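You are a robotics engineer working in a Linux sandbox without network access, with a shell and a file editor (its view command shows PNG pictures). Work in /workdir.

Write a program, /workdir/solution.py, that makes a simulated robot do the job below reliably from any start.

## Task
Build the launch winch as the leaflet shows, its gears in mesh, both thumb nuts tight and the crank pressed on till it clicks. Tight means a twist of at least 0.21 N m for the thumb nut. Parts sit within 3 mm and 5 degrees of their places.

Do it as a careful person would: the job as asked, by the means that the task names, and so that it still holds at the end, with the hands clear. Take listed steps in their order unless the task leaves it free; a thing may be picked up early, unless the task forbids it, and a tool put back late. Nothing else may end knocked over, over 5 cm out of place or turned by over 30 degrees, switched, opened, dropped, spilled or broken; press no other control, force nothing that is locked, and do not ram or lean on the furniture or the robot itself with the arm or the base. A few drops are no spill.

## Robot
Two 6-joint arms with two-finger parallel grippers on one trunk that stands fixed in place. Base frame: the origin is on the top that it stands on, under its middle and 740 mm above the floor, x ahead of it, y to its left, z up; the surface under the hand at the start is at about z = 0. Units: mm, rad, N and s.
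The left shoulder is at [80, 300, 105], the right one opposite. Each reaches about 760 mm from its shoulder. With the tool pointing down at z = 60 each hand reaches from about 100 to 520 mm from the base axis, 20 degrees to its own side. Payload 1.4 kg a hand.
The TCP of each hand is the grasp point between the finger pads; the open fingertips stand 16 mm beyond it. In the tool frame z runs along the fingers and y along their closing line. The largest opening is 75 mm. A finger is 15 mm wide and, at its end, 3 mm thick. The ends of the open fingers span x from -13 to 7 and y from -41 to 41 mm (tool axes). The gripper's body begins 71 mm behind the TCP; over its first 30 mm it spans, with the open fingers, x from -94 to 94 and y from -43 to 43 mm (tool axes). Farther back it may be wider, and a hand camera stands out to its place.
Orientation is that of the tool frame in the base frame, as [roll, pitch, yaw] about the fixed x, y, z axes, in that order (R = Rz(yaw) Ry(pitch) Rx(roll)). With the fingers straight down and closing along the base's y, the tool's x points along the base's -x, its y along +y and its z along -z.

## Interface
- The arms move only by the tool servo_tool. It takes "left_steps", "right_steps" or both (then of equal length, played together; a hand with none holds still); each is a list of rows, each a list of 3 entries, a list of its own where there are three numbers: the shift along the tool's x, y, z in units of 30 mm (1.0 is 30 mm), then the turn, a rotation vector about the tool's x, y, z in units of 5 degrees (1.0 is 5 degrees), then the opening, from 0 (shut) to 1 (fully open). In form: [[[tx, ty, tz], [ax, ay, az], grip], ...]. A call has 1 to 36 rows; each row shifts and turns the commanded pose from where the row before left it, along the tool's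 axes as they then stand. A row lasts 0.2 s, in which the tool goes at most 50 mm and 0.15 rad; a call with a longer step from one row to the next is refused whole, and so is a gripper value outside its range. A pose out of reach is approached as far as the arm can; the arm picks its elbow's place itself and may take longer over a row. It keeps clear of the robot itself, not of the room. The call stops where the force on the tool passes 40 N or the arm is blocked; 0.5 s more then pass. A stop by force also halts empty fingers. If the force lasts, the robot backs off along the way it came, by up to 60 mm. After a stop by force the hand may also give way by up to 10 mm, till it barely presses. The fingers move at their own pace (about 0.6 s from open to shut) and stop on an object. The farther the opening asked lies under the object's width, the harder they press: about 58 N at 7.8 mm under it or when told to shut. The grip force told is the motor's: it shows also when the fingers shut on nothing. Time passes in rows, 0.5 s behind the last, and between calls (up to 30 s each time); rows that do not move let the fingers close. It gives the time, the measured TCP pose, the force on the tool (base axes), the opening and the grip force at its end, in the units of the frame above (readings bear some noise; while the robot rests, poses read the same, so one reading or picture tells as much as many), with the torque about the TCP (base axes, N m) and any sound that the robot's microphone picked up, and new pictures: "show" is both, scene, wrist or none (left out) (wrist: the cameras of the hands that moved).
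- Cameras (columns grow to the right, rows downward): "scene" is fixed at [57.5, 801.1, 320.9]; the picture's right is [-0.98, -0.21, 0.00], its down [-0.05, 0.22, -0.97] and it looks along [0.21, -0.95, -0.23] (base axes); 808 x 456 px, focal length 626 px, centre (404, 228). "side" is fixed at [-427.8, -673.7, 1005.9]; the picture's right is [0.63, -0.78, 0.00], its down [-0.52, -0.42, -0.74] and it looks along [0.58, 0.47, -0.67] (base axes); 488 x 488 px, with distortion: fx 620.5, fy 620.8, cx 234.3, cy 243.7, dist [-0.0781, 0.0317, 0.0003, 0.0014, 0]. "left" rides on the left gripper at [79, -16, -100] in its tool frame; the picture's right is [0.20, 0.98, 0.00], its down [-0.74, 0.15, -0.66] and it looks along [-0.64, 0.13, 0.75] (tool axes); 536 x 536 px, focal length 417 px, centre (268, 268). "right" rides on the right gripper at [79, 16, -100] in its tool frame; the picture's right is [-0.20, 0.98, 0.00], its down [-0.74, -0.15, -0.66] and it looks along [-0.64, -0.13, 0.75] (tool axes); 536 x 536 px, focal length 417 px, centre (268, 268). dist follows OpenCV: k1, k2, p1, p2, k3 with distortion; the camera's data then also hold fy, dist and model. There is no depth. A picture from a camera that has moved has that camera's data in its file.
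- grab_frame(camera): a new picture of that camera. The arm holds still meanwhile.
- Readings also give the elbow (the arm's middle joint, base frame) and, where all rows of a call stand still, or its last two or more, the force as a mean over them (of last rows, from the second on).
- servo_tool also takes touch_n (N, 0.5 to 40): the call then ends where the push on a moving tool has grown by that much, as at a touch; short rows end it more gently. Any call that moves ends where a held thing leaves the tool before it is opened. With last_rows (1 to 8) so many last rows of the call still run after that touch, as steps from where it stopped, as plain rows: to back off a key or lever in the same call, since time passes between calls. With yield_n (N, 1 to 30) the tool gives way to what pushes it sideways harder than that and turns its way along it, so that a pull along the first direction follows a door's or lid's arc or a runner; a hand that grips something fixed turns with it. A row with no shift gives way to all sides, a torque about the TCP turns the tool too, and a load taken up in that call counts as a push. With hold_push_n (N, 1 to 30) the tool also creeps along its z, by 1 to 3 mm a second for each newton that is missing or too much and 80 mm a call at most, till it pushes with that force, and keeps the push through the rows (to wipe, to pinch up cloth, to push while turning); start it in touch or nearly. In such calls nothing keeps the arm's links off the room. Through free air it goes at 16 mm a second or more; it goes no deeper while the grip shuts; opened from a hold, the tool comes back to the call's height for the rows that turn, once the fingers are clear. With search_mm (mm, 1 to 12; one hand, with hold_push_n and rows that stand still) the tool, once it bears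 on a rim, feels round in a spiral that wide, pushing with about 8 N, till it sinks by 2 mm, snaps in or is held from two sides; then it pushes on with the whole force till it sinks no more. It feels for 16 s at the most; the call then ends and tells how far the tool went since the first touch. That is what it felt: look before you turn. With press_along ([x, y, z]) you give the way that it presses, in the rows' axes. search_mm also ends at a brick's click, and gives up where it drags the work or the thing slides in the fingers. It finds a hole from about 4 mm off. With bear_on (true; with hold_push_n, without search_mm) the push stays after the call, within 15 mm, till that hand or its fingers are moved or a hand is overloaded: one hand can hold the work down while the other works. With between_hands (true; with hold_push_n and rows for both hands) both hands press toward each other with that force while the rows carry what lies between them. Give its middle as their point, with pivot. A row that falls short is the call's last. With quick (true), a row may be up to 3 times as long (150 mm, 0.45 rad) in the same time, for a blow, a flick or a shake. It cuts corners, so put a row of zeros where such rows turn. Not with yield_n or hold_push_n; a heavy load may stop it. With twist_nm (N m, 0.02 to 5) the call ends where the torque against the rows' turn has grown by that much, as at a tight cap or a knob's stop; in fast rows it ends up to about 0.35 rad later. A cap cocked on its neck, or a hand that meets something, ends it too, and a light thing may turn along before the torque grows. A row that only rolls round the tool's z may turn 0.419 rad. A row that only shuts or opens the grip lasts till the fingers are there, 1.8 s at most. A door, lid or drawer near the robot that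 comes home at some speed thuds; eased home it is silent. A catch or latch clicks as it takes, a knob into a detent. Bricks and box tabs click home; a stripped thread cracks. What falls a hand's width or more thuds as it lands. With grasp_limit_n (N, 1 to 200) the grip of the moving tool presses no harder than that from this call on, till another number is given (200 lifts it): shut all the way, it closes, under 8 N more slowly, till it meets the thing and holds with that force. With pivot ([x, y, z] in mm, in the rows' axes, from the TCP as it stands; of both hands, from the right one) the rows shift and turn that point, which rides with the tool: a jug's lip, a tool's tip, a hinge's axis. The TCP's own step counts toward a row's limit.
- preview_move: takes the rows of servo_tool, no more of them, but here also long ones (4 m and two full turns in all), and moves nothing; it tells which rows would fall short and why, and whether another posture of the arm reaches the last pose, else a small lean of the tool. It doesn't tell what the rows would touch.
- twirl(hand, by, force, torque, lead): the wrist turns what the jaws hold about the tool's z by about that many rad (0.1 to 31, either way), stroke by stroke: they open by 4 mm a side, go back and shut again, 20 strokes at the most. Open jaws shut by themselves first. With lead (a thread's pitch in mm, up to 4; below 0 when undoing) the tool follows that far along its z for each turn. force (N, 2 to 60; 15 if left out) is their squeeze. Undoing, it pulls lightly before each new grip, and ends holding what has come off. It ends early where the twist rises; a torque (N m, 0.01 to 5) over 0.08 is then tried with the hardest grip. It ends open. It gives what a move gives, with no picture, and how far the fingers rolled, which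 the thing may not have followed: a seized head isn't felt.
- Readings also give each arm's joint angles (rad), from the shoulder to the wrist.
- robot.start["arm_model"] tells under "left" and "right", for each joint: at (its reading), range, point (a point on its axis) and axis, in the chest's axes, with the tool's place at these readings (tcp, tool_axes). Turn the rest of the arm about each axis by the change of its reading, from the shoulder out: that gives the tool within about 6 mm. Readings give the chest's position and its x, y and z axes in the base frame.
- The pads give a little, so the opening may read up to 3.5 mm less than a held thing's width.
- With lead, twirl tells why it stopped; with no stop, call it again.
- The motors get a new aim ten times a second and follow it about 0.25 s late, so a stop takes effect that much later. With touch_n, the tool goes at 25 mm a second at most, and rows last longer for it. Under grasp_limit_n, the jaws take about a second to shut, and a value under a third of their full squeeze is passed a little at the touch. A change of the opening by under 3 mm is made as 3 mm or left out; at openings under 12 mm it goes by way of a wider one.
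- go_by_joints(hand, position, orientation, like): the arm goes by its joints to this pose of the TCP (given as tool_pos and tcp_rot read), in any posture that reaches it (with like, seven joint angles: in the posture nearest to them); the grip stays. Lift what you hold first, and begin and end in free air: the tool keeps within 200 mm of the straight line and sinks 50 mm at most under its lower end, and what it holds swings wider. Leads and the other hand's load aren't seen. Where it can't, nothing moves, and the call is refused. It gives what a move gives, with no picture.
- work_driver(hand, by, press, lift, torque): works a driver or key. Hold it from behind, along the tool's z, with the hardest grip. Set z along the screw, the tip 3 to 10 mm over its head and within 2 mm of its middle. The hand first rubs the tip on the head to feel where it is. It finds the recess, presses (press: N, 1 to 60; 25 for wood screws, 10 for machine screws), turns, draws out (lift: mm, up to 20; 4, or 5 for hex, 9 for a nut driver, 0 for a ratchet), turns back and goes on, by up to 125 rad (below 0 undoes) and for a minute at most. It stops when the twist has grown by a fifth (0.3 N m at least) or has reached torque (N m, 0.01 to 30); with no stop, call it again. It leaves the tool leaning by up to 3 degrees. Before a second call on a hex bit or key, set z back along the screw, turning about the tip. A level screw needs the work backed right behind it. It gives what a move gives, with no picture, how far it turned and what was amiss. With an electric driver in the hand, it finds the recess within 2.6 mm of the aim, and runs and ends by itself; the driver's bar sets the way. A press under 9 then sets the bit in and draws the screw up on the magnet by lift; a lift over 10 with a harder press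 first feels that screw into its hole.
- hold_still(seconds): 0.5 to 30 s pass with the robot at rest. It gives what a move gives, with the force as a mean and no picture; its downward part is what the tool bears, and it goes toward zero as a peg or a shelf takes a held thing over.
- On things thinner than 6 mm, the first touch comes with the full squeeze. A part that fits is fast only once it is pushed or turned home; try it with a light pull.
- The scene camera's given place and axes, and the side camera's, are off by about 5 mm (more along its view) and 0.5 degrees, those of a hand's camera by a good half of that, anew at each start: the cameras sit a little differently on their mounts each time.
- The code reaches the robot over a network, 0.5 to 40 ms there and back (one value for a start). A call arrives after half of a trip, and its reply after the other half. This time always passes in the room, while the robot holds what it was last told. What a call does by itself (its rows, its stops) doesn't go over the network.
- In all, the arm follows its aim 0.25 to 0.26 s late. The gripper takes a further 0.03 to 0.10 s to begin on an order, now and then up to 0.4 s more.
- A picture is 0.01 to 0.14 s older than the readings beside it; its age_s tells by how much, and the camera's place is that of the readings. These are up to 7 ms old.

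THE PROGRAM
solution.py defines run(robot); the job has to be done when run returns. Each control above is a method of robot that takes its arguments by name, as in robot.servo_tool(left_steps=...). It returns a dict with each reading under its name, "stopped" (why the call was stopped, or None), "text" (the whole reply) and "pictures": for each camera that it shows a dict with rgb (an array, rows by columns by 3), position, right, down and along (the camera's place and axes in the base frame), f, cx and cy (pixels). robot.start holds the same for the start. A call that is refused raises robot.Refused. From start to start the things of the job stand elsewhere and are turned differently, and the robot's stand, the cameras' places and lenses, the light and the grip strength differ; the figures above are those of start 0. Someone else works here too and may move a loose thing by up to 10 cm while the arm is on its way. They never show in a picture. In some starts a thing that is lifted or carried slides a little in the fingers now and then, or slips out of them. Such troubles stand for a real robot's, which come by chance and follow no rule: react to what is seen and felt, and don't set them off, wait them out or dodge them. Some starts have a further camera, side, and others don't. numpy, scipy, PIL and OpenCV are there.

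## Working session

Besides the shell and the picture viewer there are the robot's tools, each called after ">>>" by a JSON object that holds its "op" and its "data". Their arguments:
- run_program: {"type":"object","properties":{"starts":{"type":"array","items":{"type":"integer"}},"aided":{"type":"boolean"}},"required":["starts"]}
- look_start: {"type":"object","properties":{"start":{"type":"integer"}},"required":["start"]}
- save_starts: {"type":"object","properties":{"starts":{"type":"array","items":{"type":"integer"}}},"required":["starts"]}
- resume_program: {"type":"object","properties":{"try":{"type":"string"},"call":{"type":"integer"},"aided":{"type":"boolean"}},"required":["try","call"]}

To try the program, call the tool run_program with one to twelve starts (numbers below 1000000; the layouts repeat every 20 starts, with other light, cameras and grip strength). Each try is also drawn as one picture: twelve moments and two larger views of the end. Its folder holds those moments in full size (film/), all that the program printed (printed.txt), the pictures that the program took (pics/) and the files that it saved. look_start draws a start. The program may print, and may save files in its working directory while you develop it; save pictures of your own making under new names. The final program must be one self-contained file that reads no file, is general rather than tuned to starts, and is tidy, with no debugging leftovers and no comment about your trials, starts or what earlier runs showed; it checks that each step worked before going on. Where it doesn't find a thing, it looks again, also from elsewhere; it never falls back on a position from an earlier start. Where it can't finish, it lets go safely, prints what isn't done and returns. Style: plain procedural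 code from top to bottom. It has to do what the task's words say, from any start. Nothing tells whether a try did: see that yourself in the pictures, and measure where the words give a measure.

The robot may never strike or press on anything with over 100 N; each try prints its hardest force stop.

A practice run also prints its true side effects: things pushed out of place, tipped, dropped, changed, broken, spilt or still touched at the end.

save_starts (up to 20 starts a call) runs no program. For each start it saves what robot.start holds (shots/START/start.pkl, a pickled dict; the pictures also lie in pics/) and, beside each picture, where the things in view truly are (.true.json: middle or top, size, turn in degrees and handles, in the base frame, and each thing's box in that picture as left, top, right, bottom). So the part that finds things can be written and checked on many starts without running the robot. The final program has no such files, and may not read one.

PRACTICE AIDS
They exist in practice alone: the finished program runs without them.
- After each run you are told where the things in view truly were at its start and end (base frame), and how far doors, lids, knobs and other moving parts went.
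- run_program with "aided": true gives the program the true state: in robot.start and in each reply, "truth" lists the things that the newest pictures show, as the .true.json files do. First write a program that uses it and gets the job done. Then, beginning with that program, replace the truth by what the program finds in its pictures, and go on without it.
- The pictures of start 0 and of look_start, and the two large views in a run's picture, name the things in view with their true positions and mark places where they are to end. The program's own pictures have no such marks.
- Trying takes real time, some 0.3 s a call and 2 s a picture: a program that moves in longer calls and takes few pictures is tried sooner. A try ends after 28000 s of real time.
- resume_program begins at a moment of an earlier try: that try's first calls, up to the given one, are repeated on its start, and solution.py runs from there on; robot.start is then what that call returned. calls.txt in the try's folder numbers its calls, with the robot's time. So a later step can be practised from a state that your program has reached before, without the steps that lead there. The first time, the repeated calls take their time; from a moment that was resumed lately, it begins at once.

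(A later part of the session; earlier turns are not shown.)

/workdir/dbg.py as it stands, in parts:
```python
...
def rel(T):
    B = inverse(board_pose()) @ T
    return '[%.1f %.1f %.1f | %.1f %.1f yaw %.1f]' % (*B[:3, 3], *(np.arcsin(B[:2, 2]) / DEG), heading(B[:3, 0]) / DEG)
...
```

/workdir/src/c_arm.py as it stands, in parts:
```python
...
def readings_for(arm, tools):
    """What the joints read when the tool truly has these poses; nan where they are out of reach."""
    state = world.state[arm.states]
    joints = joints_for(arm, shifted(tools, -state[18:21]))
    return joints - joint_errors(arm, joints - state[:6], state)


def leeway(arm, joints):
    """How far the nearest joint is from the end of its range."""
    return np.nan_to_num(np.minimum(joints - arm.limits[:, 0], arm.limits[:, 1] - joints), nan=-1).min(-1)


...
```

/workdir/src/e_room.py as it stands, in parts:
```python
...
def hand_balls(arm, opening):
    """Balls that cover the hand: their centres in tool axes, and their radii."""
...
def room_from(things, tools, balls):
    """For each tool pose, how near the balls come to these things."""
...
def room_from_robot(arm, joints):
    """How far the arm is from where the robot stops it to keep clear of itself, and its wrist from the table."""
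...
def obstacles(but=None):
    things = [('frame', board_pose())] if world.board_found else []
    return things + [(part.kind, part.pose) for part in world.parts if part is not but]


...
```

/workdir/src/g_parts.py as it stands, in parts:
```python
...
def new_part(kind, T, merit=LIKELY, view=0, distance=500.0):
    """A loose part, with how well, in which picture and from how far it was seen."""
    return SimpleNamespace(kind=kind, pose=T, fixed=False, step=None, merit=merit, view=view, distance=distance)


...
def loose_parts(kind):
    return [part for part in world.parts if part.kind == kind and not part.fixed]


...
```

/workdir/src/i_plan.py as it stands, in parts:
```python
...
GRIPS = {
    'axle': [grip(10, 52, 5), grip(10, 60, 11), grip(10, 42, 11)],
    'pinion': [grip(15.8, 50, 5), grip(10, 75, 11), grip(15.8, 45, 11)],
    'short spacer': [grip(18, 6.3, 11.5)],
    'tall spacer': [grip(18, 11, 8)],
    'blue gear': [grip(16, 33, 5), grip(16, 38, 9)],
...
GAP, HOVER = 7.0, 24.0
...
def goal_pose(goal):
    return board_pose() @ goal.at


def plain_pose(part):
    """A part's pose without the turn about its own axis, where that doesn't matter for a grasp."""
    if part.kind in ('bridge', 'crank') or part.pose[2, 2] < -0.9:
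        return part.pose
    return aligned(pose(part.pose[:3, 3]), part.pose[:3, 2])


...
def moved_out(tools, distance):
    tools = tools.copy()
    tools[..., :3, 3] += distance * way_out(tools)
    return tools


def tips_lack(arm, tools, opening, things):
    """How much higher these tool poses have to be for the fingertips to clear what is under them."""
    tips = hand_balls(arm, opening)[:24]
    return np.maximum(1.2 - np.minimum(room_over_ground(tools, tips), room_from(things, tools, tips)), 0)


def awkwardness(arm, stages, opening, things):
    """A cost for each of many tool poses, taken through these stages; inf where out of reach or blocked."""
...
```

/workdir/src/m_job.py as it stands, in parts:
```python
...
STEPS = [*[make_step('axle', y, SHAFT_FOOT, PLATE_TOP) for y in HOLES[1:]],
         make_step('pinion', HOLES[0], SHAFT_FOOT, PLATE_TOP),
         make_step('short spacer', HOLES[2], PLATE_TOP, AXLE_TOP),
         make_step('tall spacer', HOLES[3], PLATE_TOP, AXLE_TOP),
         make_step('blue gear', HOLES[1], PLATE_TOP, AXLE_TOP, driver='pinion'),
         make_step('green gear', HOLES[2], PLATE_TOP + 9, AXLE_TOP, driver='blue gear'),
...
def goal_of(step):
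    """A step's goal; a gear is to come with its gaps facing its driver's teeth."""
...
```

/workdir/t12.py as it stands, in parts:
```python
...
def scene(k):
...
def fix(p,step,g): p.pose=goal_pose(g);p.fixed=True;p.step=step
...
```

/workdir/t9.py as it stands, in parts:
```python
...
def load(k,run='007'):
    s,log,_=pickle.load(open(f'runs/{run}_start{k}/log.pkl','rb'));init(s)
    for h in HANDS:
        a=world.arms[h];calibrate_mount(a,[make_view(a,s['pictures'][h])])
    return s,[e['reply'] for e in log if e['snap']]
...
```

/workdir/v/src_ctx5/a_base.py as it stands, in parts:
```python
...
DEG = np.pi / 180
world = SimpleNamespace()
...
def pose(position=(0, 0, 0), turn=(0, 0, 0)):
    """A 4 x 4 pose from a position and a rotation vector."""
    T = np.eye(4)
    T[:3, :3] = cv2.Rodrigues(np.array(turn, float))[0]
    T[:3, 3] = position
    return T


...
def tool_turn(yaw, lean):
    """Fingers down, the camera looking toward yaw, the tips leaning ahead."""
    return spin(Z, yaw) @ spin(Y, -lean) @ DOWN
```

```bash
cd /workdir && cat src/g_parts.py
```

```text
# ---------------------------------------------------------------- finding the parts

# The parts that a blob of each colour may belong to, and the blob's least and greatest area in square mm.
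BLOBS = {'orange': (('bridge',), 900, 9000), 'blue': (('blue gear',), 400, 4500),
         'green': (('green gear',), 400, 4500), 'red': (('drum', 'crank'), 50, 4500),
         'yellow': (('nut', 'pinion'), 150, 2600), 'white': (('short spacer', 'tall spacer'), 50, 750)}
COLOUR = {kind: colour for colour, (kinds, _, _) in BLOBS.items() for kind in kinds}
# The tilts, in degrees, at which a part may lie other than upright.
TILTS = {'pinion': (98,), 'short spacer': (90, 30), 'tall spacer': (90, 30), 'bridge': (),
         'blue gear': (15, 121, 180), 'green gear': (15, 128, 180), 'drum': (15, 120, 180), 'nut': (18, 48, 90, 180)}
SURE, LIKELY = 0.82, 0.58
# The share of a part's edges that are black on black.
FAINT = {'crank': 0.12}
NEAR = 240.0


def balance_white(view):
    """Takes the mat's colour in a registered picture as this camera's grey."""
    spots = carry(board_pose(), at_height(grid(1, 0.04) * (BOARD_HALF - 12) + BOARD_MIDDLE, BOARD_TOP))
    pixels = project(view, view.camera, spots)
    pixels = pixels[in_sight(view, pixels) & (distance_to('frame', board_pose(), spots) > 25)]
    if len(pixels) > 80:
        view.arm.grey = np.median(np.log(sample(view.rgb, pixels[None])[0] + 8), axis=0)


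def paints(view):
    """Which pixels have each of the parts' colours."""
    red, green, blue = np.moveaxis(np.float32(np.log(view.rgb + 8) - view.arm.grey), 2, 0)
    warm, lime = red - green, green - blue
    light = cv2.morphologyEx(blue, cv2.MORPH_TOPHAT, np.ones((33, 33), np.uint8))
    masks = dict(blue=(warm < -0.3) & (lime < -0.35), green=(warm < -0.35) & (lime > 0.18),
                 red=(warm > 0.65) & (lime < 0.4), orange=(warm > 0.45) & (lime > 0.55),
                 yellow=(warm < 0.5) & (warm > -0.1) & (lime > 0.68),
                 white=(light > 0.25) & (blue > 0) & (np.abs(warm) < 0.13) & (np.abs(lime) < 0.2),
                 grey=(np.abs(warm) < 0.25) & (np.abs(lime) < 0.3),
                 black=(green < -0.7) & (np.abs(warm) < 0.3) & (np.abs(lime) < 0.35))
    return {colour: mask & ~view.mask for colour, mask in masks.items()}


def silhouette(view, kind, T):
    mask = np.zeros(view.size, np.uint8)
    for p in solids(kind):
        points = carry(T, np.vstack([at_height(outline(p)[::2], height) for height in (p.low, p.high)]))
        if carry(inverse(view.camera), points)[:, 2].min() > 10:
            fill(mask, hull(project(view, view.camera, points)))
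    return mask > 0


def grown(mask, by):
    return cv2.dilate(np.uint8(mask), np.ones((2 * by + 1, 2 * by + 1), np.uint8)) > 0


def covered_by(view, things):
    return np.any([view.mask] + [grown(silhouette(view, kind, T), 2) for kind, T in things if kind != 'frame'], axis=0)


def robot_mask(view):
    """Where the trunk, the arms' feet and the other arm are in a picture."""
    balls = [(*point, 60) for point in np.linspace((0, 0, 10), (-150, 0, 450), 12)]
    for arm in world.arms.values():
        tool, links, _ = chain(arm, joints_now(arm))
        corners = [links[0] * [1, 1, 0], *links[1:3 if arm is view.arm else None]]
        balls += [(*point, 48) for a, b in zip(corners, corners[1:]) for point in np.linspace(a, b, 8)]
        if arm is not view.arm:
            balls += [(*carry(tool, ball[:3]), ball[3] + 12) for ball in moving_balls(arm)[::3]]
    mask = np.zeros(view.size, np.uint8)
    for *point, radius in balls:
        depth = carry(inverse(view.camera), point)[2]
        if depth > 1.5 * radius:
            cv2.circle(mask, np.int32(project(view, view.camera, point)).tolist(), int(radius * view.focal / depth), 1, -1)
    return mask > 0


def colour_match(view, kind, T, hidden):
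    """The share of a part that has its colour, less the share of its surroundings that has it."""
    if kind not in COLOUR:
        return 1.0
    shape, paint = silhouette(view, kind, T), view.paints[COLOUR[kind]]
    halo = grown(shape, 5) & ~grown(shape, 2)
    if kind == 'crank':
        paint = paint | view.paints['black'] & shape
    inside, outside = ((paint & area & ~hidden).sum() / max((area & ~hidden).sum(), 20) for area in (shape, halo))
    if COLOUR[kind] == 'white':
        points = part_balls(kind, T)[:, :3]
        top = 0.8 * points[points[:, 2] > points[:, 2].max() - 3] + 0.2 * carry(T, middle_of(kind))
        top[:, 2] += 0.1 * np.ptp(points[:, 2])
        inside = sample(np.float32(paint), project(view, view.camera, top)[None]).mean()
    if kind == 'bridge':
        yellow_ring = project(view, view.camera, carry(T, at_height(outline(ring(9.4, 0, (0, HOLES[0]))), 8)))
        red_ring = project(view, view.camera, carry(T, at_height(outline(ring(9.4, 0, (0, HOLES[3]))), 8)))
        inside -= 0.6 * sample(np.float32(paint & ~hidden), yellow_ring[None]).mean() + sample(np.float32(view.paints['yellow']), red_ring[None]).mean()
    return inside - 2 * outside


def middle_of(kind):
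    return np.array([0, 0, max(p.high for p in solids(kind)) / 2])


def place_of(part):
    return carry(part.pose, middle_of(part.kind))


def is_level(T):
    return abs(T[2, 2]) > np.cos(4 * DEG)


def laid(view, kind, T):
    """The pose slid along the line of sight till the part rests on what is under it."""
    ray = unit(carry(T, middle_of(kind)) - view.camera[:3, 3])
    points = part_balls(kind, T)[:, :3]
    slides = np.arange(-80.0, 120.0, 4.0)
    for _ in range(2):
        moved = points + slides[:, None, None] * ray
        first = slides[np.argmax((moved[..., 2] - support_at(kind, moved)).min(1) < 0.5)]
        slides = first + np.arange(-4.0, 0.1, 0.25)
    return shifted(T, first * ray)


def support_at(kind, points):
    """The height of what may bear a part at these points."""
    x, y, _ = np.moveaxis(np.abs(carry(inverse(board_pose()), points) - (BRIDGE_REST if kind == 'bridge' else 0)), -1, 0)
    if kind == 'bridge':
        return ground_at(points) + (x < 20) * (y < 90) * (BRIDGE_REST[2] - BOARD_TOP)
    return ground_at(points) + (x < 35) * (y < 119) * (PLATE_TOP - BOARD_TOP)


def rests(kind):
    """The ways in which a part may lie, in lots, the likeliest lot first."""
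    step = 15 if kind in ('crank', 'bridge', 'pinion') else 30
    headings = [spin(Z, yaw) for yaw in np.arange(0, 360, step) * DEG]
    if kind == 'crank':
        return [[turn @ spin(Y, 12 * DEG) @ spin(X, roll * DEG) for turn in headings for roll in (92, -92)] + headings,
                [turn @ spin(Y, -40 * DEG) @ spin(X, np.pi) for turn in headings]]
    level = headings if kind == 'bridge' else headings[:1]
    return [level, [turn @ spin(Y, tilt * DEG) for tilt in TILTS[kind] for turn in (headings if tilt < 180 else level)]]


def footprint(view, mask):
    """A mask's middle on the ground, and a complex number whose angle is twice its heading and whose size tells how slim it is."""
    spots = on_level(view, np.argwhere(mask[::2, ::2])[:, ::-1] * 2, 20)
    middle = spots.mean(0)
    around = (spots - middle) @ [1, 1j, 0]
    return middle, (around ** 2).sum() / (np.abs(around) ** 2 + 1e-9).sum()


def guesses_at(view, kind, turns, blob, hidden):
    """A part in the likeliest of these orientations, on the ground where its colour covers a blob."""
    pixel, (middle, slimness), guesses = np.argwhere(blob).mean(0)[::-1], footprint(view, blob), []
    all_painted = kind != 'crank' and COLOUR[kind] != 'white'
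    for turn in turns:
        anchor = np.array([KNOB, 0, 29]) if kind == 'crank' else middle_of(kind) * (1 if all_painted or not is_level(turn) else 1.8)
        spot = on_level(view, pixel, BOARD_TOP + carry(turn, anchor)[2] - part_balls(kind, turn)[:, 2].min())
        T = laid(view, kind, pose(spot) @ turn @ pose(-anchor))
        overlap = colour_match(view, kind, T, hidden) if kind == 'crank' else 0.0
        for _ in range(3 * all_painted):
            shape = silhouette(view, kind, T) & ~hidden
            overlap = (shape & blob).sum() / (shape | blob).sum()
            if overlap < 0.15:
                break
            at, slim = footprint(view, shape)
            swing = np.angle(slimness / slim) / 2 * (abs(slimness) > 0.7 and (kind == 'bridge' or not is_level(turn)))
            T = laid(view, kind, shifted(turned_about(T, at, np.clip(swing, -0.1, 0.1) * Z), middle - at))
        guesses.append((overlap, T))
    poses = [T for _, T in sorted(guesses, key=lambda guess: -guess[0])[:None if COLOUR[kind] == 'white' else 6]]
    if kind == 'bridge' and poses:
        return [poses[0] @ spin(Z, turn) @ pose(along * Y) for turn in (0, np.pi) for along in range(-100, 101, 5)]
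    return poses


def in_own_axes(T, spread):
    """The covariance, in a pose's own axes, for shifts and turns of this spread along the base's."""
    R = np.kron(np.eye(2), T[:3, :3])
    return R.T @ np.diag(np.square(spread)) @ R


def teeth_of(kind):
    return [p.teeth for p in SHAPES[kind] if p.teeth]


def matched(view, kind, poses, others, reach):
    """These poses, each shifted to where its edges show best; the best first."""
    trials = []
    for T in poses:
        points, ways = visible_edges(view, view.camera, kind, T, others)
        if len(points) > 12:
            score, moved = best_shift(view, inverse(view.camera) @ T, points, ways, reach, max(1.0, reach / 6))
            trials.append((score, shifted(T, carry(view.camera @ moved, middle_of(kind)) - carry(T, middle_of(kind)))))
    return [T for _, T in sorted(trials, key=lambda trial: -trial[0])]


def fit_part(view, kind, T, doubt, others, centre=None):
    """Fits a part's edges, trying each way that its teeth may stand. Gives its pose and the share of edges found."""
    def sights(at):
        return [(view, view.camera, *visible_edges(view, view.camera, kind, at, others))]

    teeth = teeth_of(kind)
    rounds = [np.arange(-2, 3) / 5 / teeth[0], np.arange(-3, 4) / 28][:len(teeth)] if teeth else [np.zeros(1)]
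    centre, found = T if centre is None else centre, 0.0
    for turns, reach, reaches in zip(rounds, (2, 0), ((4, 3, 2, 2), (2, 2))):
        for start in matched(view, kind, [T @ spin(Z, 2 * np.pi * turn) for turn in turns], others, reach)[:1]:
            turn = spin(Z, offset(centre, start)[5] if teeth else 0)
            R = np.kron(np.eye(2), turn[:3, :3])
            centre, doubt = centre @ turn, R.T @ doubt @ R
            T, _, found = fit_edges(sights, start, doubt, reaches, centre)
    return T, found


def share_shown(view, kind, T, others):
    """How much of a part is in the picture and not hidden."""
    points = part_balls(kind, T)[:, :3]
    shown = in_sight(view, project(view, view.camera, points))
    for other, at in others:
        shown &= ~hidden_by(other, at, view.camera[:3, 3], points + 1.5 * Z, 0.5)
    return shown.mean()


def steady(kind, T, others):
    """Whether a part's weight lies over the points where it touches something."""
    points = part_balls(kind, T)[:, :3]
    gaps = np.min([points[:, 2] - support_at(kind, points)] + [distance_to(other, at, points) for other, at in others], axis=0)
    feet = points[gaps < max(gaps.min(), 0) + 3.5, :2]
    return cv2.pointPolygonTest(hull(feet), tuple(points[:, :2].mean(0)), True) > -5


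def oddness(view, kind, T, others, hidden):
    """What speaks against a fitted part: a wrong colour, little of it in sight, no support, something in its place."""
    lying = laid(view, kind, T)
    core = 0.7 * part_balls(kind, T)[:, :3] + 0.3 * carry(T, middle_of(kind))
    built = [('frame', board_pose())] + [(part.kind, part.pose) for part in world.parts if part.fixed]
    return (0.8 * max(0.65 - colour_match(view, kind, T, hidden), 0)
            + 0.7 * max((0.3 if kind == 'bridge' else 0.6) - share_shown(view, kind, T, others), 0)
            + 0.02 * min(abs(T[2, 3] - lying[2, 3]), 6) + 0.04 * (T[2, 2] < np.cos(4 * DEG)) + 0.12 * (not steady(kind, lying, others))
            + 0.3 * any(distance_to(other, at, core).min() < -3 for other, at in built))


def fit_lying(view, kind, poses, others, hidden, reach):
    """The best of these guesses for a part on the ground, fitted: its merit, kind and pose."""
    fits, (height, lean) = [(0.0, kind, None)], (1.5, 0.3 * DEG) if view.registered else (3.5, 1.0 * DEG)
    for T in matched(view, kind, poses, others, reach)[:3]:
        for rank, tilt in enumerate((lean,) if is_level(T) else (2 * DEG, 8 * DEG, 8 * DEG)):
            lying = laid(view, kind, aligned(T, np.sign(T[2, 2]) * Z) if is_level(T) else T)
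            T, found = fit_part(view, kind, lying, in_own_axes(lying, (4, 4, height, tilt, tilt, 8 * DEG)), others)
            if found > 0.4:
                fits.append((found + FAINT.get(kind, 0) - oddness(view, kind, T, others, hidden) - 0.015 * rank, kind, T))
    return max(fits, key=lambda fit: fit[0])


def fit_blob(view, kinds, blob, others, hidden):
    """The part that best explains a blob of colour: its merit, kind and pose."""
    pixel = np.argwhere(blob).mean(0)[::-1]
    distance = np.linalg.norm(on_level(view, pixel, 20) - view.camera[:3, 3])
    known = [part for part in world.parts + [new_part('bridge', board_pose() @ pose(BRIDGE_REST))]
             if not part.fixed and (silhouette(view, part.kind, part.pose) & blob).any()]
    cut = (grown(blob, 2) & view.mask).any() or blob[[0, -1]].any() or blob[:, [0, -1]].any()
    thorough = not cut or distance < NEAR or kinds[0] == 'bridge'
    fits = []
    for lot in (None, 0, 1)[:3 if thorough else 2]:
        for kind in kinds:
            poses = ([part.pose for part in known if part.kind == kind] if lot is None
                     else guesses_at(view, kind, rests(kind)[lot], blob, hidden))
            fits.append(fit_lying(view, kind, poses, others, hidden, 6 * view.focal / distance))
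        best = max(fits, key=lambda fit: fit[0])
        if best[0] > (SURE if thorough else LIKELY) and (lot is not None or COLOUR[kinds[0]] != 'white'):
            break
    return best


def within_bounds(view, spot, distance, margin):
    """Whether a spot is near enough to the camera, and not on the leaflet or beyond the board's surroundings."""
    return np.linalg.norm(spot - view.camera[:3, 3]) < distance and room_in_bounds(pose(spot)[None], np.zeros((1, 4)))[0] > margin


def blobs_of(view, colour, taken):
    """The blobs of a colour that are of a part's size, near enough, and not explained yet."""
    kinds, least, most = BLOBS[colour]
    paint = cv2.morphologyEx(np.uint8(view.paints[colour]), cv2.MORPH_CLOSE, np.ones((3, 3), np.uint8))
    count, labels, stats, pixels = cv2.connectedComponentsWithStats(paint)
    for label in np.argsort(-stats[1:, cv2.CC_STAT_AREA]) + 1:
        spot = on_level(view, pixels[label], 20)
        away, size = spot - view.camera[:3, 3], stats[label, cv2.CC_STAT_AREA]
        area = size * ((away @ view.camera[:3, 2]) / view.focal) ** 2 * (unit(away) @ view.camera[:3, 2])
        if size > 40 and least < area < most and within_bounds(view, spot, 450, -12) and taken[labels == label].mean() < 0.6:
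            yield labels == label, area


def new_part(kind, T, merit=LIKELY, view=0, distance=500.0):
    """A loose part, with how well, in which picture and from how far it was seen."""
    return SimpleNamespace(kind=kind, pose=T, fixed=False, step=None, merit=merit, view=view, distance=distance)


def note_part(view, merit, kind, T):
    """Enters a find in the list of parts, unless it was seen better before."""
    find = new_part(kind, T, merit, view.number, np.linalg.norm(carry(T, middle_of(kind)) - view.camera[:3, 3]))
    same = [part for part in world.parts if not part.fixed and COLOUR.get(part.kind) == COLOUR.get(kind)
            and np.linalg.norm(place_of(part) - place_of(find)) < (60 if kind == 'bridge' else 18)]
    if not same:
        world.parts.append(find)
    elif find.distance < NEAR or find.merit - find.distance / 1000 > same[0].merit - same[0].distance / 1000:
        vars(same[0]).update(vars(find))
    else:
        same[0].view = view.number


def loose_parts(kind):
    return [part for part in world.parts if part.kind == kind and not part.fixed]


def forget(part):
    world.parts = [other for other in world.parts if other is not part]


def plainly_shown(view, part):
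    """Whether a part's place is in the picture, near, and not hidden."""
    share = share_shown(view, part.kind, part.pose, things_in(view, but=part))
    return share > (0.4 if part.kind == 'bridge' else 0.8) and np.linalg.norm(place_of(part) - view.camera[:3, 3]) < 330


def see_parts(view):
    """Brings the list of loose parts up to date with a picture."""
    taken = robot_mask(view)
    for colour, (kinds, _, _) in BLOBS.items():
        loose = [part for part in world.parts if not part.fixed and part.kind in kinds]
        others = [(kind, T) for kind, T in things_in(view) if not any(T is part.pose for part in loose)]
        hidden = covered_by(view, others) | frame_marks(view)
        explained = taken | hidden
        for blob, area in blobs_of(view, colour, explained):
            fitting = [kind for kind in kinds if colour != 'red' or (kind == 'drum') == (area > 450)]
            merit, kind, T = fit_blob(view, fitting, blob, others, hidden)
            if merit > LIKELY:
                note_part(view, merit, kind, T)
                explained |= grown(silhouette(view, kind, T), 3)
        for part in loose:
            if part.view != view.number and plainly_shown(view, part):
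                nearer = np.linalg.norm(place_of(part) - view.camera[:3, 3]) < part.distance
                if colour_match(view, part.kind, part.pose, hidden) < 0.15 or nearer and part.merit < 0.7:
                    forget(part)


def frame_marks(view):
    """Where the frame's rings, posts and label are in a picture."""
    mask = np.zeros(view.size, np.uint8)
    marks = [prism(15, PLATE_TOP, PLATE_TOP, (0, y)) for y in HOLES[::3]] + [prism(9, PLATE_TOP, STUD_TOP, (0, y)) for y in POSTS]
    for p in marks + [prism(0.5, BOARD_TOP + 3, PLATE_TOP - 2, (-36, 0), (0, 55))]:
        points = carry(board_pose(), np.vstack([at_height(outline(p), height) for height in (p.low, p.high)]))
        if carry(inverse(view.camera), points)[:, 2].min() > 10:
            fill(mask, hull(project(view, view.camera, points)))
    return mask > 0


def stands_at(view, kind, T, others, play=0.6):
    """Fits a part that should stand at this pose, held at its foot. Gives its pose and its merit."""
    T, found = fit_part(view, kind, T, np.diag(np.r_[play, play, 1.5, 2 * DEG, 2 * DEG, 8 * DEG] ** 2), others)
    return T, found + FAINT.get(kind, 0) - 0.8 * max(0.5 - colour_match(view, kind, T, covered_by(view, others)), 0)


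def check_place(view, part, within=2.5):
    """Whether a fitted part shows in its place, at most so much higher or lower; if so, its pose is updated."""
    T, merit = stands_at(view, part.kind, part.pose, things_in(view, but=part))
    good = merit > 0.55 and abs(T[2, 3] - part.pose[2, 3]) < within
    if good:
        part.pose, part.merit = T, merit
    return good


def see_axles(view):
    """Checks the holes of the rack for axles."""
    for at in RACK:
        T = board_pose() @ pose((*at, BOARD_TOP))
        there = [part for part in loose_parts('axle') if np.linalg.norm(place_of(part) - carry(T, middle_of('axle'))) < 8]
        part = there[0] if there else new_part('axle', T)
        distance = np.linalg.norm(place_of(part) - view.camera[:3, 3])
        others = things_in(view, but=part)
        shown, every = visible_edges(view, view.camera, 'axle', T, others)[0], edges_of('axle', T, view.camera[:3, 3])[0]
        if distance < 300 and len(shown) > 0.4 * len(every):
            T, merit = stands_at(view, 'axle', T, others, 0.6 if view.registered else 2.0)
            if merit > 0.7:
                note_part(view, merit, 'axle', T)
            elif merit < 0.4 and view.registered:
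                forget(part)


def in_rack(part):
    return is_level(part.pose) and min(np.linalg.norm(carry(inverse(board_pose()), place_of(part))[:2] - RACK, axis=1)) < 8


def grey_bars(view, free):
    """Where bars of an axle's size, streaked lengthwise, show on the ground: middles and headings, the clearest first."""
    middle = on_level(view, view.centre, 20)
    pixels = project(view, view.camera, middle + at_height(grid(250, 1), 0).reshape(501, 501, 3))
    free = sample(np.float32(free), pixels) * in_sight(view, pixels)
    level, finds = np.dstack([sample(view.tones.mean(2), pixels), free]), []
    for yaw in np.arange(0, 180, 6):
        turn = cv2.getRotationMatrix2D((250, 250), float(yaw), 1)
        tones, free = cv2.split(cv2.warpAffine(level, turn, (501, 501)))
        free = cv2.erode(free, np.ones((3, 9)))
        across, along = (np.abs(cv2.blur(np.gradient(tones, axis=axis), (9, 1))) for axis in (0, 1))
        streaks = np.clip((across - 2 * along - 0.03) / 0.15, 0, 1) * free
        inner, outer = (cv2.blur(streaks, size) / np.maximum(cv2.blur(free, size), 0.6) for size in ((64, 11), (96, 27)))
        score = inner - 0.9 * outer
        for row, column in np.argwhere((score == cv2.dilate(score, np.ones((21, 41)))) & (score > 0.2)):
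            x, y = cv2.invertAffineTransform(turn) @ (column, row, 1) - 250
            finds.append((score[row, column], middle + (x, y, 0), yaw * DEG))
    bars = []
    for _, spot, yaw in sorted(finds, key=lambda find: -find[0]):
        if all(np.linalg.norm(spot - other) > 25 for other, _ in bars) and within_bounds(view, spot, 380, 10):
            bars.append((spot, yaw))
    return bars


def rod_likeness(view, T, hidden):
    """How much more an axle's shading changes past its ends than along it."""
    across = unit(np.cross(T[:3, 2], T[:3, 3] - view.camera[:3, 3]))
    along = np.arange(-14, 85, 2)
    pixels = project(view, view.camera, T[:3, 3] + along[:, None, None] * T[:3, 2] + np.arange(-4, 5)[:, None] * across)
    tones, free = sample(view.tones, pixels), (in_sight(view, pixels) & (sample(np.float32(hidden), pixels) == 0)).all(1)
    body, ends = free & (np.abs(along - 35) < 32), [free & (along < -4), free & (along > 74)]
    if body.sum() < 14 or not any(end.any() for end in ends):
        return 0.0
    change = np.sqrt(((tones - np.median(tones[body], axis=0)) ** 2).mean((1, 2)))
    past = [np.median(change[end]) for end in ends if end.any()]
    return min(past) / (np.percentile(change[body], 75) + 0.1) * len(past) / 2


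def see_stray_axles(view):
    """Looks for axles that lie or stand outside the rack."""
    lying = [part for part in loose_parts('axle') if not in_rack(part)]
    others = [(kind, T) for kind, T in things_in(view) if not any(T is part.pose for part in lying)]
    hidden = covered_by(view, others) | frame_marks(view) | robot_mask(view)
    guesses = [[part.pose] for part in lying]
    for spot, yaw in grey_bars(view, view.paints['grey'] & ~hidden)[:5]:
        turns = [pose(spot) @ spin(Z, yaw) @ spin(Y, tilt * DEG) for tilt in (90, 74, 106)]
        guesses += [[laid(view, 'axle', turn @ pose((0, 0, along - 35))) for along in range(-20, 21, 4)] for turn in turns]
        away = unit((spot - view.camera[:3, 3]) * [1, 1, 0])
        if abs(wrapped(heading(away) - yaw, np.pi)) < 10 * DEG:
            guesses.append([laid(view, 'axle', pose(spot - back * away)) for back in range(0, 70, 4)])
    fits = [fit_lying(view, 'axle', poses, others, hidden, 8) for poses in guesses]
    fits = [(merit - 0.3 * max(1.1 - rod_likeness(view, T, hidden), 0), T) for merit, _, T in fits if merit > LIKELY]
    for merit, T in sorted(fits, key=lambda fit: -fit[0]):
        if merit > 0.65 and hidden[silhouette(view, 'axle', T)].mean() < 0.5:
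            note_part(view, merit, 'axle', T)
            hidden |= grown(silhouette(view, 'axle', T), 3)
```

```bash
cd /workdir && cat src/h_search.py; cat ed.py tr; cat vw.py
```

```text
# ---------------------------------------------------------------- looking about

# How far the tool leans, how high over a point it is and how far short of it, for a close look.
CLOSE_LOOKS = ((4, 60, 25), (4, 90, 45), (20, 70, 30), (32, 80, 40), (-10, 90, 50), (10, 130, 80), (25, 130, 100))


def outlooks(arm):
    """High poses from which the hand's camera overlooks the table."""
    tools = []
    for swing in SIDE[arm.hand] * np.arange(-100, 41, 20) * DEG:
        for radius, height, lean in ((230, 180, 0), (260, 210, 15), (330, 145, 0), (370, 175, 15), (450, 140, 20)):
            spot = arm.points[0] * [1, 1, 0] + (radius * np.cos(swing), radius * np.sin(swing), height)
            tools += [pose(spot) @ tool_turn(swing, lean * DEG) @ spin(Z, roll * DEG) for roll in (-105, -70, -35, 0, 35, 70, 105)]
    tools = np.array(tools)
    joints = readings_for(arm, tools)
    fitting = leeway(arm, joints) > JOINT_MARGIN
    return tools[fitting][free_room(arm, joints[fitting], hand_balls(arm, FULL_OPENING)) > 25]


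def spots_in_sight(view, camera, spots):
    """Which of these spots the camera shows near enough, with room round them: a frame's, till that is found."""
    away, span = spots - camera[:3, 3], 18 if world.board_found else 85
    seen = (np.linalg.norm(away, axis=1) < 400) & (unit(away)[:, 2] < -0.45) & (away @ camera[:3, 2] > 50)
    for shift in ((18, span, 0), (18, -span, 0), (-18, span, 0), (-18, -span, 0), (0, 0, 40)):
        seen &= in_sight(view, project(view, camera, spots + shift))
    return seen


def best_outlook(spots, weights, arms):
    """The arm and the pose that show most of the weighted spots, for little travel."""
    options = []
    for arm in arms:
        now = tool_now(arm)
        for tool in outlooks(arm):
            camera = tool @ camera_mount(arm)
            nearness = 1.4 - np.linalg.norm(spots - camera[:3, 3], axis=1) / 500
            shown = (weights * nearness)[spots_in_sight(arm.lens, camera, spots)].sum()
            way = np.linalg.norm(tool[:3, 3] - now[:3, 3]) + 150 * np.linalg.norm(offset(now, tool)[3:]) + 300 * arm.parked
            options.append((shown / (1 + way / 1500 + setback(arm, tool[None])[0]) * world.chance.uniform(0.85, 1), arm, tool))
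    return max(options, key=lambda option: option[0])[1:]


def look_over(spots, weights, arms=None):
    """Takes the picture that shows most of the weighted spots, and lowers the weights of those it shows."""
    arm, tool = best_outlook(spots, weights, arms or world.arms.values())
    weights[spots_in_sight(arm.lens, tool @ camera_mount(arm), spots)] *= 0.08
    arm.grip = 1.0
    travel(arm, tool)
    return look(arm)


def table_spots():
    """Spots on the table where a part may lie."""
    spots = at_height(grid(700, 20), 10)
    spots = spots[(spots[:, 0] > -30) & (spots[:, 0] < 560)]
    if world.board_found:
        spots = spots[room_in_bounds(np.array([pose(spot) for spot in spots]), np.zeros((1, 4))) > -10]
    return spots


def frame_hint(picture):
    """Roughly where the frame stands, going by the orange bridge beside it in the fixed camera's picture."""
    view = SimpleNamespace(focal=picture['f'], centre=np.array([picture['cx'], picture['cy']]))
    spots = np.dstack([*np.meshgrid(np.arange(200, 480, 4), np.arange(-500, 500, 4)), np.full((250, 70), 25)])
    pixels = project(view, axes_pose([picture['right'], picture['down'], picture['along']], picture['position']), spots)
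    red, green, blue = np.moveaxis(np.log(sample(np.float32(picture['rgb']), pixels) + 8), 2, 0)
    orange = (red - green > 0.55) & (green - blue > 0.5) & (np.abs(pixels - view.centre) < view.centre).all(-1)
    bar = cv2.GaussianBlur(np.float32(orange), (0, 0), sigmaX=3, sigmaY=22, borderType=cv2.BORDER_CONSTANT)
    return spots.reshape(-1, 3)[bar.argmax()] - BRIDGE_REST


def get_bearings():
    """Finds the board, and lets each camera see the frame well so that its arm's model is corrected."""
    spots = table_spots()
    weights = np.exp(-((spots[:, 0] - 280) / 130) ** 2 - (spots[:, 1] / 400) ** 2)
    weights += 30 * np.exp(-(np.linalg.norm(spots - frame_hint(world.robot.start['pictures']['scene']), axis=1) / 40) ** 2)
    for _ in range(24):
        if not world.board_found:
            look_over(spots, weights)
    if not world.board_found:
        raise Trouble('the frame is not to be found')
    if not loose_parts('bridge'):
        world.parts.append(new_part('bridge', board_pose() @ pose(BRIDGE_REST)))
    for arm in sorted(world.arms.values(), key=lambda arm: arm.parked):
        marks = [(0, y, PLATE_TOP) for y in (*HOLES, *HOLES[::3], *POSTS)]
        weights, good = np.ones(len(marks)), 0
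        for _ in range(6):
            if good < 2:
                good += look_over(carry(board_pose(), marks), weights, [arm]).registered
                weights += 0.1 * world.chance.random(len(marks))


def likely_spots():
    """The spots on the table, weighted by how near to the board they are."""
    spots = table_spots()
    margin = np.abs(carry(inverse(board_pose()), spots)[:, :2] - BOARD_MIDDLE) - BOARD_HALF
    return spots, np.exp(-(np.maximum(margin.max(1), 0) / 90) ** 2)


def survey():
    """Looks the board and its surroundings over, so that all that stands there is known."""
    spots, weights = likely_spots()
    for _ in range(10):
        if weights.mean() > 0.09:
            look_over(spots, weights)


def look_closely(point):
    """Takes a picture of a point from near by."""
    options = []
    for arm in world.arms.values():
        tools = np.array([pose(point + up * Z) @ tool_turn(yaw, lean * DEG) @ pose(aside * X) for yaw in ANY_WAY
                          for lean, up, aside in CLOSE_LOOKS])
        joints = readings_for(arm, tools)
        fitting = leeway(arm, joints) > JOINT_MARGIN
        for tool, room in zip(tools[fitting], free_room(arm, joints[fitting], hand_balls(arm, FULL_OPENING)) if fitting.any() else ()):
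            eye = (tool @ camera_mount(arm))[:3, 3]
            hidden = any(hidden_by(kind, T, eye, point[None], 3.0)[0] for kind, T in obstacles() if np.linalg.norm(T[:3, 3] - point) > 30)
            if room > 18:
                cost = np.linalg.norm(eye - point) / 100 + hidden + 0.3 * arm.parked + setback(arm, tool[None])[0] + world.chance.uniform(0, 0.5)
                options.append((cost + 0.2 * np.linalg.norm(offset(tool_now(arm), tool)[3:]), arm, tool))
    if not options:
        raise Trouble('the place is out of reach')
    _, arm, tool = min(options, key=lambda option: option[0])
    arm.grip = 1.0
    travel(arm, tool)
    return look(arm)


def inspect(part):
    """Looks closely at a part that was seen from afar, and forgets it if it isn't there."""
    if look_closely(place_of(part)).number != part.view:
        forget(part)
    part.distance = min(part.distance, NEAR)


def locate(kind, toward):
    """A loose part of this kind, the nearer to this point the better; looks about for one if none is known."""
    spots, weights = likely_spots()
    if world.missed is not None:
        weights += 12 * np.exp(-(np.linalg.norm((spots - world.missed)[:, :2], axis=1) / 90) ** 2)
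    if kind == 'axle' and not world.axle_lost:
        weights += 8 * (np.linalg.norm(spots - carry(board_pose(), (*RACK[1], 0)), axis=1) < 60)
    for looks in range(30):
        strayed = kind == 'axle' and world.axle_lost and sum(part.kind == kind for part in world.parts) < 3
        if loose_parts(kind) and not (strayed and looks < 5):
            return max(loose_parts(kind), key=lambda part: part.merit - part.distance / 1500
                       - np.linalg.norm(place_of(part) - toward) / 1000)
        twins = [part for part in world.parts if not part.fixed and part.distance > NEAR and 'spacer' in part.kind]
        if twins and 'spacer' in kind:
            inspect(twins[0])
        else:
            world.axle_lost |= kind == 'axle' and looks > 2
            weights += 0.02 * weights.max() * (looks % 10 == 9)
            look_over(spots, weights)
    raise Trouble(f'no {kind} is to be found')
def sub(f,a,b,n=1):
    f='/workdir/'+(f if '.' in f else [g for g in __import__('glob').glob('src/%s_*.py'%f)][0])
    s=open(f).read(); assert a in s,(f,a); open(f,'w').write(s.replace(a,b,n))
def redef(f,name,new):
    "replace a top-level function"
    import re,glob
    f='/workdir/'+(f if '.' in f else glob.glob('src/%s_*.py'%f)[0]);s=open(f).read()
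    m=re.search(r'^def %s\(.*?(?=\n\n\n|\n*\Z)'%name,s,re.S|re.M);assert m,(f,name)
    s=s[:m.start()]+new.strip('\n')+s[m.end():] if new else s[:m.start()]+s[m.end():].lstrip('\n')
    open(f,'w').write(s.rstrip('\n')+'\n')
#!/bin/bash
# tr RUN from to : compact trace lines between call numbers
awk -v a=$2 -v b=$3 '{n=substr($1,2)+0; if (substr($1,1,1)!="#" || (n>=a && n<=b)) print}' runs/$1/trace.txt | grep "^#" | grep -v MARK | sed 's/slip \[[^]]*\]//; s/  */ /g; s/\[ /[/g; s/ [0-9.]*s$//; s/TOUCH([^)]*)[^)]*)/TOUCH/; s/ inhand.*//' | cut -c1-${4:-150}
# vw.py RUN call[,call...] [crop] : re-run look() offline on logged pictures and draw overlays into v/a.png
from dev import *
import sys
class Stub:
    def __init__(s,r): s.r=r
    def servo_tool(s,**k): return s.r
_logs={}
def getlog(run):
    if run not in _logs: _logs[run]=pickle.load(open(f'/workdir/runs/{run}/log.pkl','rb'))
    return _logs[run]
def restore(run,n):
    e=next(e for e in getlog(run)[1] if e['n']>=n and e['snap'])
    vars(world).update(pickle.loads(e['snap']));world.reply=e['reply'];world.robot=Stub(e['reply'])
    return world.arms[list(e['reply']['pictures'])[0]],e
def at_mark(run,n):
    _,log,marks=getlog(run);vars(world).update(pickle.loads(marks[n][1]));world.reply=[e for e in log if e['n']<=n][-1]['reply']
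def rel(T):
    B = inverse(board_pose()) @ T
    return '[%.1f %.1f %.1f | %.1f %.1f yaw %.1f]' % (*B[:3, 3], *(np.arcsin(B[:2, 2]) / DEG), heading(B[:3, 0]) / DEG)
def show(run,n,crop=0,about=True,s=None,draw=True):
    arm,e=restore(run,n);v=look(arm,about and not arm.held)
    items=things_in(v) if draw else []
    if arm.held: print(e['n'],'held %.2f'%arm.held.found,rel(held_pose(arm)))
    else: print(e['n'],v.registered,[(p.kind,round(p.merit,2),rel(p.pose)) for p in world.parts if p.view==v.number])
    im=overlay(v,items,s or (2 if crop else 1),(tool_now(arm)[:3,3]+tool_now(arm)[:3,2]*(15 if arm.held else 40),crop) if crop else None)
    cv2.putText(im,str(e['n']),(5,20),0,.7,(255,255,255),2);return im
if __name__=='__main__':
    crop=int(sys.argv[3]) if len(sys.argv)>3 else 0
    ns=[int(n) for n in sys.argv[2].split(',')]
    tile([show(sys.argv[1],n,crop,draw=len(sys.argv)<5) for n in ns],min(len(ns),3))
```

```bash
cd /workdir; export OMP_NUM_THREADS=1; cat > t25.py <<'E'
from t12 import *
scene(19)
for step in STEPS[:4]:
    g=goal_of(step);p=sorted(loose_parts(step.kind),key=lambda p:np.linalg.norm(p.pose[:3,3]-goal_pose(g)[:3,3]))
    if p: fix(p[0],step,g)
    else:
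        q=new_part(step.kind,goal_pose(g));world.parts.append(q);fix(q,step,g)
for p in world.parts: print(p.kind,rel(p.pose))
step=STEPS[4];g=goal_of(step);p=loose_parts(step.kind)[0]
hold=GRIPS[p.kind][0];things=obstacles(p);plain=plain_pose(p)
for arm in world.arms.values():
  for lean in (-40,-32,-24,-16,-8,0,8,16,24,32,40):
    tools = plain @ hold.frame @ np.array([tool_turn(yaw, lean * DEG) for yaw in hold.headings]) @ pose(-hold.beyond * Z)
    lack = tips_lack(arm, tools, hold.width + 2 * GAP, things)
    picks = moved_out(tools, lack[:, None])
    fit=(lack < 3.5) & (room_from([(p.kind, plain)], picks, hand_balls(arm, hold.width + 3)) > 0.5)
    costs = awkwardness(arm, [moved_out(picks, up) for up in (0, 18, 40)], hold.width + 2 * GAP, things)
    j=readings_for(arm,picks)
    print(arm.hand,lean,fit.sum(),np.isfinite(costs).sum(),'lee',leeway(arm,j).max().round(2),'robot',np.nanmax(room_from_robot(arm,j)).round(1), costs.min())
E
python3 t25.py
```

```text
axle [0.0 -63.0 12.6 | 0.0 0.0 yaw 0.0]
axle [0.0 -23.0 12.6 | 0.0 0.0 yaw 0.0]
axle [0.0 17.0 12.6 | 0.0 0.0 yaw 0.0]
pinion [0.0 57.0 12.6 | 0.0 0.0 yaw 0.0]
short spacer [-70.0 -178.0 8.2 | 0.0 0.0 yaw -90.0]
tall spacer [-52.0 -220.0 8.2 | 0.0 0.0 yaw -114.0]
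blue gear [79.0 -328.0 16.7 | -3.9 18.6 yaw 102.0]
green gear [72.0 269.0 7.8 | 0.0 0.0 yaw 100.0]
drum [15.0 -180.0 7.8 | 0.0 0.0 yaw -80.0]
bridge [123.0 0.0 18.1 | 0.0 0.0 yaw 0.0]
nut [-22.0 165.0 8.3 | 0.0 0.0 yaw 123.0]
nut [8.0 -297.0 8.3 | 0.0 0.0 yaw -43.0]
crank [118.8 160.1 19.9 | -46.0 44.0 yaw -134.0]
right -40 24 0 lee 0.43 robot 8.8 inf
right -32 24 0 lee 0.44 robot 3.1 inf
right -24 24 0 lee 0.44 robot -1.0 inf
right -16 24 0 lee 0.45 robot -1.8 inf
right -8 24 0 lee 0.48 robot -6.2 inf
right 0 24 0 lee 0.49 robot -9.3 inf
right 8 24 0 lee 0.42 robot -16.2 inf
right 16 24 0 lee 0.4 robot -28.0 inf
right 24 24 0 lee 0.38 robot -25.2 inf
right 32 24 0 lee 0.34 robot -10.8 inf
right 40 24 0 lee 0.28 robot 1.5 inf
left -40 24 0 lee 0.01 robot -7.9 inf
left -32 24 0 lee 0.02 robot -8.7 inf
left -24 24 0 lee -0.09 robot -16.6 inf
left -16 24 0 lee -0.29 robot -17.3 inf
left -8 24 0 lee -1.0 robot nan inf
left 0 24 0 lee -1.0 robot nan inf
left 8 24 0 lee -1.0 robot nan inf
left 16 24 0 lee -1.0 robot nan inf
left 24 24 0 lee -1.0 robot nan inf
left 32 24 0 lee 0.65 robot -30.4 inf
left 40 24 0 lee 1.06 robot -19.3 inf/workdir/t25.py:19: RuntimeWarning: All-NaN slice encountered
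  print(arm.hand,lean,fit.sum(),np.isfinite(costs).sum(),'lee',leeway(arm,j).max().round(2),'robot',np.nanmax(room_from_robot(arm,j)).round(1), costs.min())
```

```bash
cd /workdir && grep -n "STEP\|^#[0-9]* plan\|  ! " runs/015_start19/trace.txt | cut -c1-170 | tail -32; ls shots/19/pics; python3 - <<'E'
import json,glob
for f in sorted(glob.glob('shots/19/pics/*.true.json')):
    j=json.load(open(f));j=j if isinstance(j,list) else j.get('things',j)
    print(f,[(t['name'],t.get('centre')) for t in j if 'spacer' in t['name'] or 'board' in t['name'] or 'frame' in t['name'] or 'bridge' in t['name']])
E
```

```text
203:#150 === STEP short spacer -23.0
204:#150 plan short spacer [-70.0 -180.7 8.2 | -0.0 -0.0 yaw -0.3] right cost 3.5 lean 8 1.3s
207:#152 plan short spacer [-70.2 -180.9 8.6 | -0.0 0.0 yaw 0.2] right cost 2.4 lean 8 1.1s
218:#161   ! bring the short spacer cannot be set down as it is held
219:#161   ! set_in the short spacer cannot be set down as it is held
230:#173 plan short spacer [252.6 269.0 0.5 | 0.0 -0.0 yaw 0.7] left cost 5.2 lean 40 0.6s
234:#176   ! pick_up the short spacer is not where it was
235:#176   ! set_in the short spacer is not where it was
237:#181 plan short spacer [132.4 -182.0 7.1 | 3.3 -4.3 yaw -29.0] right cost 2.6 lean 16 0.8s
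241:#184 plan short spacer [130.1 -182.0 6.9 | 0.0 -0.0 yaw 0.3] right cost 2.2 lean 8 0.4s
275:#210 === STEP tall spacer -63.0
276:#210 plan tall spacer [-51.7 -223.1 8.5 | -0.1 -0.0 yaw -0.2] right cost 2.0 lean 8 0.4s
279:#212 plan tall spacer [-52.0 -220.8 7.7 | 0.0 -0.0 yaw -1.4] right cost 2.0 lean 8 0.4s
313:#238 === STEP blue gear 17.0
314:#238 plan blue gear [78.5 -324.1 7.0 | 0.4 -17.4 yaw -118.1] right cost 3.1 lean 24 2.6s
317:#240 plan blue gear [76.6 -323.1 8.2 | 1.2 -17.6 yaw -78.1] right cost 2.0 lean 24 1.5s
350:#265 === STEP green gear -23.0
351:#265 plan green gear [72.7 269.8 7.7 | -0.1 -0.1 yaw 10.3] right cost 2.4 lean 24 1.2s
354:#267 plan green gear [70.0 271.1 8.3 | 0.2 0.0 yaw 10.5] right cost 2.4 lean 24 0.3s
394:#299 === STEP drum -63.0
395:#299 plan drum [16.0 -179.4 6.2 | 0.0 0.1 yaw -28.7] right cost 1.8 lean 8 1.2s
398:#301 plan drum [16.2 -180.3 6.8 | -0.0 0.1 yaw -28.4] right cost 1.0 lean 8 0.1s
432:#327 === STEP bridge 0
433:#327 plan bridge [124.2 48.7 24.7 | -0.1 -0.0 yaw 179.9] None 0.2s
436:#329 plan bridge [123.5 43.7 24.6 | 0.0 0.0 yaw -180.0] None 0.1s
438:#329   ! set_in the bridge cannot be taken as it lies
440:#332 plan bridge [123.5 43.7 24.6 | 0.0 0.0 yaw -180.0] None 0.1s
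442:#332   ! set_in the bridge cannot be taken as it lies
444:#332 plan bridge [123.5 43.7 24.6 | 0.0 0.0 yaw -180.0] None 0.1s
446:#332   ! set_in the bridge cannot be taken as it lies
448:#332 plan bridge [123.5 43.7 24.6 | 0.0 0.0 yaw -180.0] None 0.1s
450:#332   ! set_in the bridge cannot be taken as it lies
000_left.json
000_left.png
000_left.true.json
000_right.json
000_right.png
000_right.true.json
000_scene.json
000_scene.png
000_scene.true.json
000_side.json
000_side.png
000_side.true.json
shots/19/pics/000_left.true.json [('short spacer', [165.0, -288.0, 14.0]), ('tall spacer', [183.0, -330.0, 18.0]), ('bridge plate', [358.0, -110.0, 23.0]), ('winch board', [270.0, -110.0, 11.0]), ('winch frame', [235.0, -110.0, 51.0])]
shots/19/pics/000_right.true.json [('short spacer', [165.0, -288.0, 14.0]), ('tall spacer', [183.0, -330.0, 18.0]), ('bridge plate', [358.0, -110.0, 23.0]), ('winch board', [270.0, -110.0, 11.0]), ('winch frame', [235.0, -110.0, 51.0])]
shots/19/pics/000_scene.true.json [('short spacer', [165.0, -288.0, 14.0]), ('tall spacer', [183.0, -330.0, 18.0]), ('bridge plate', [358.0, -110.0, 23.0]), ('winch board', [270.0, -110.0, 11.0]), ('winch frame', [235.0, -110.0, 51.0])]
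shots/19/pics/000_side.true.json [('short spacer', [165.0, -288.0, 14.0]), ('tall spacer', [183.0, -330.0, 18.0]), ('bridge plate', [358.0, -110.0, 23.0]), ('winch board', [270.0, -110.0, 11.0]), ('winch frame', [235.0, -110.0, 51.0])]
```

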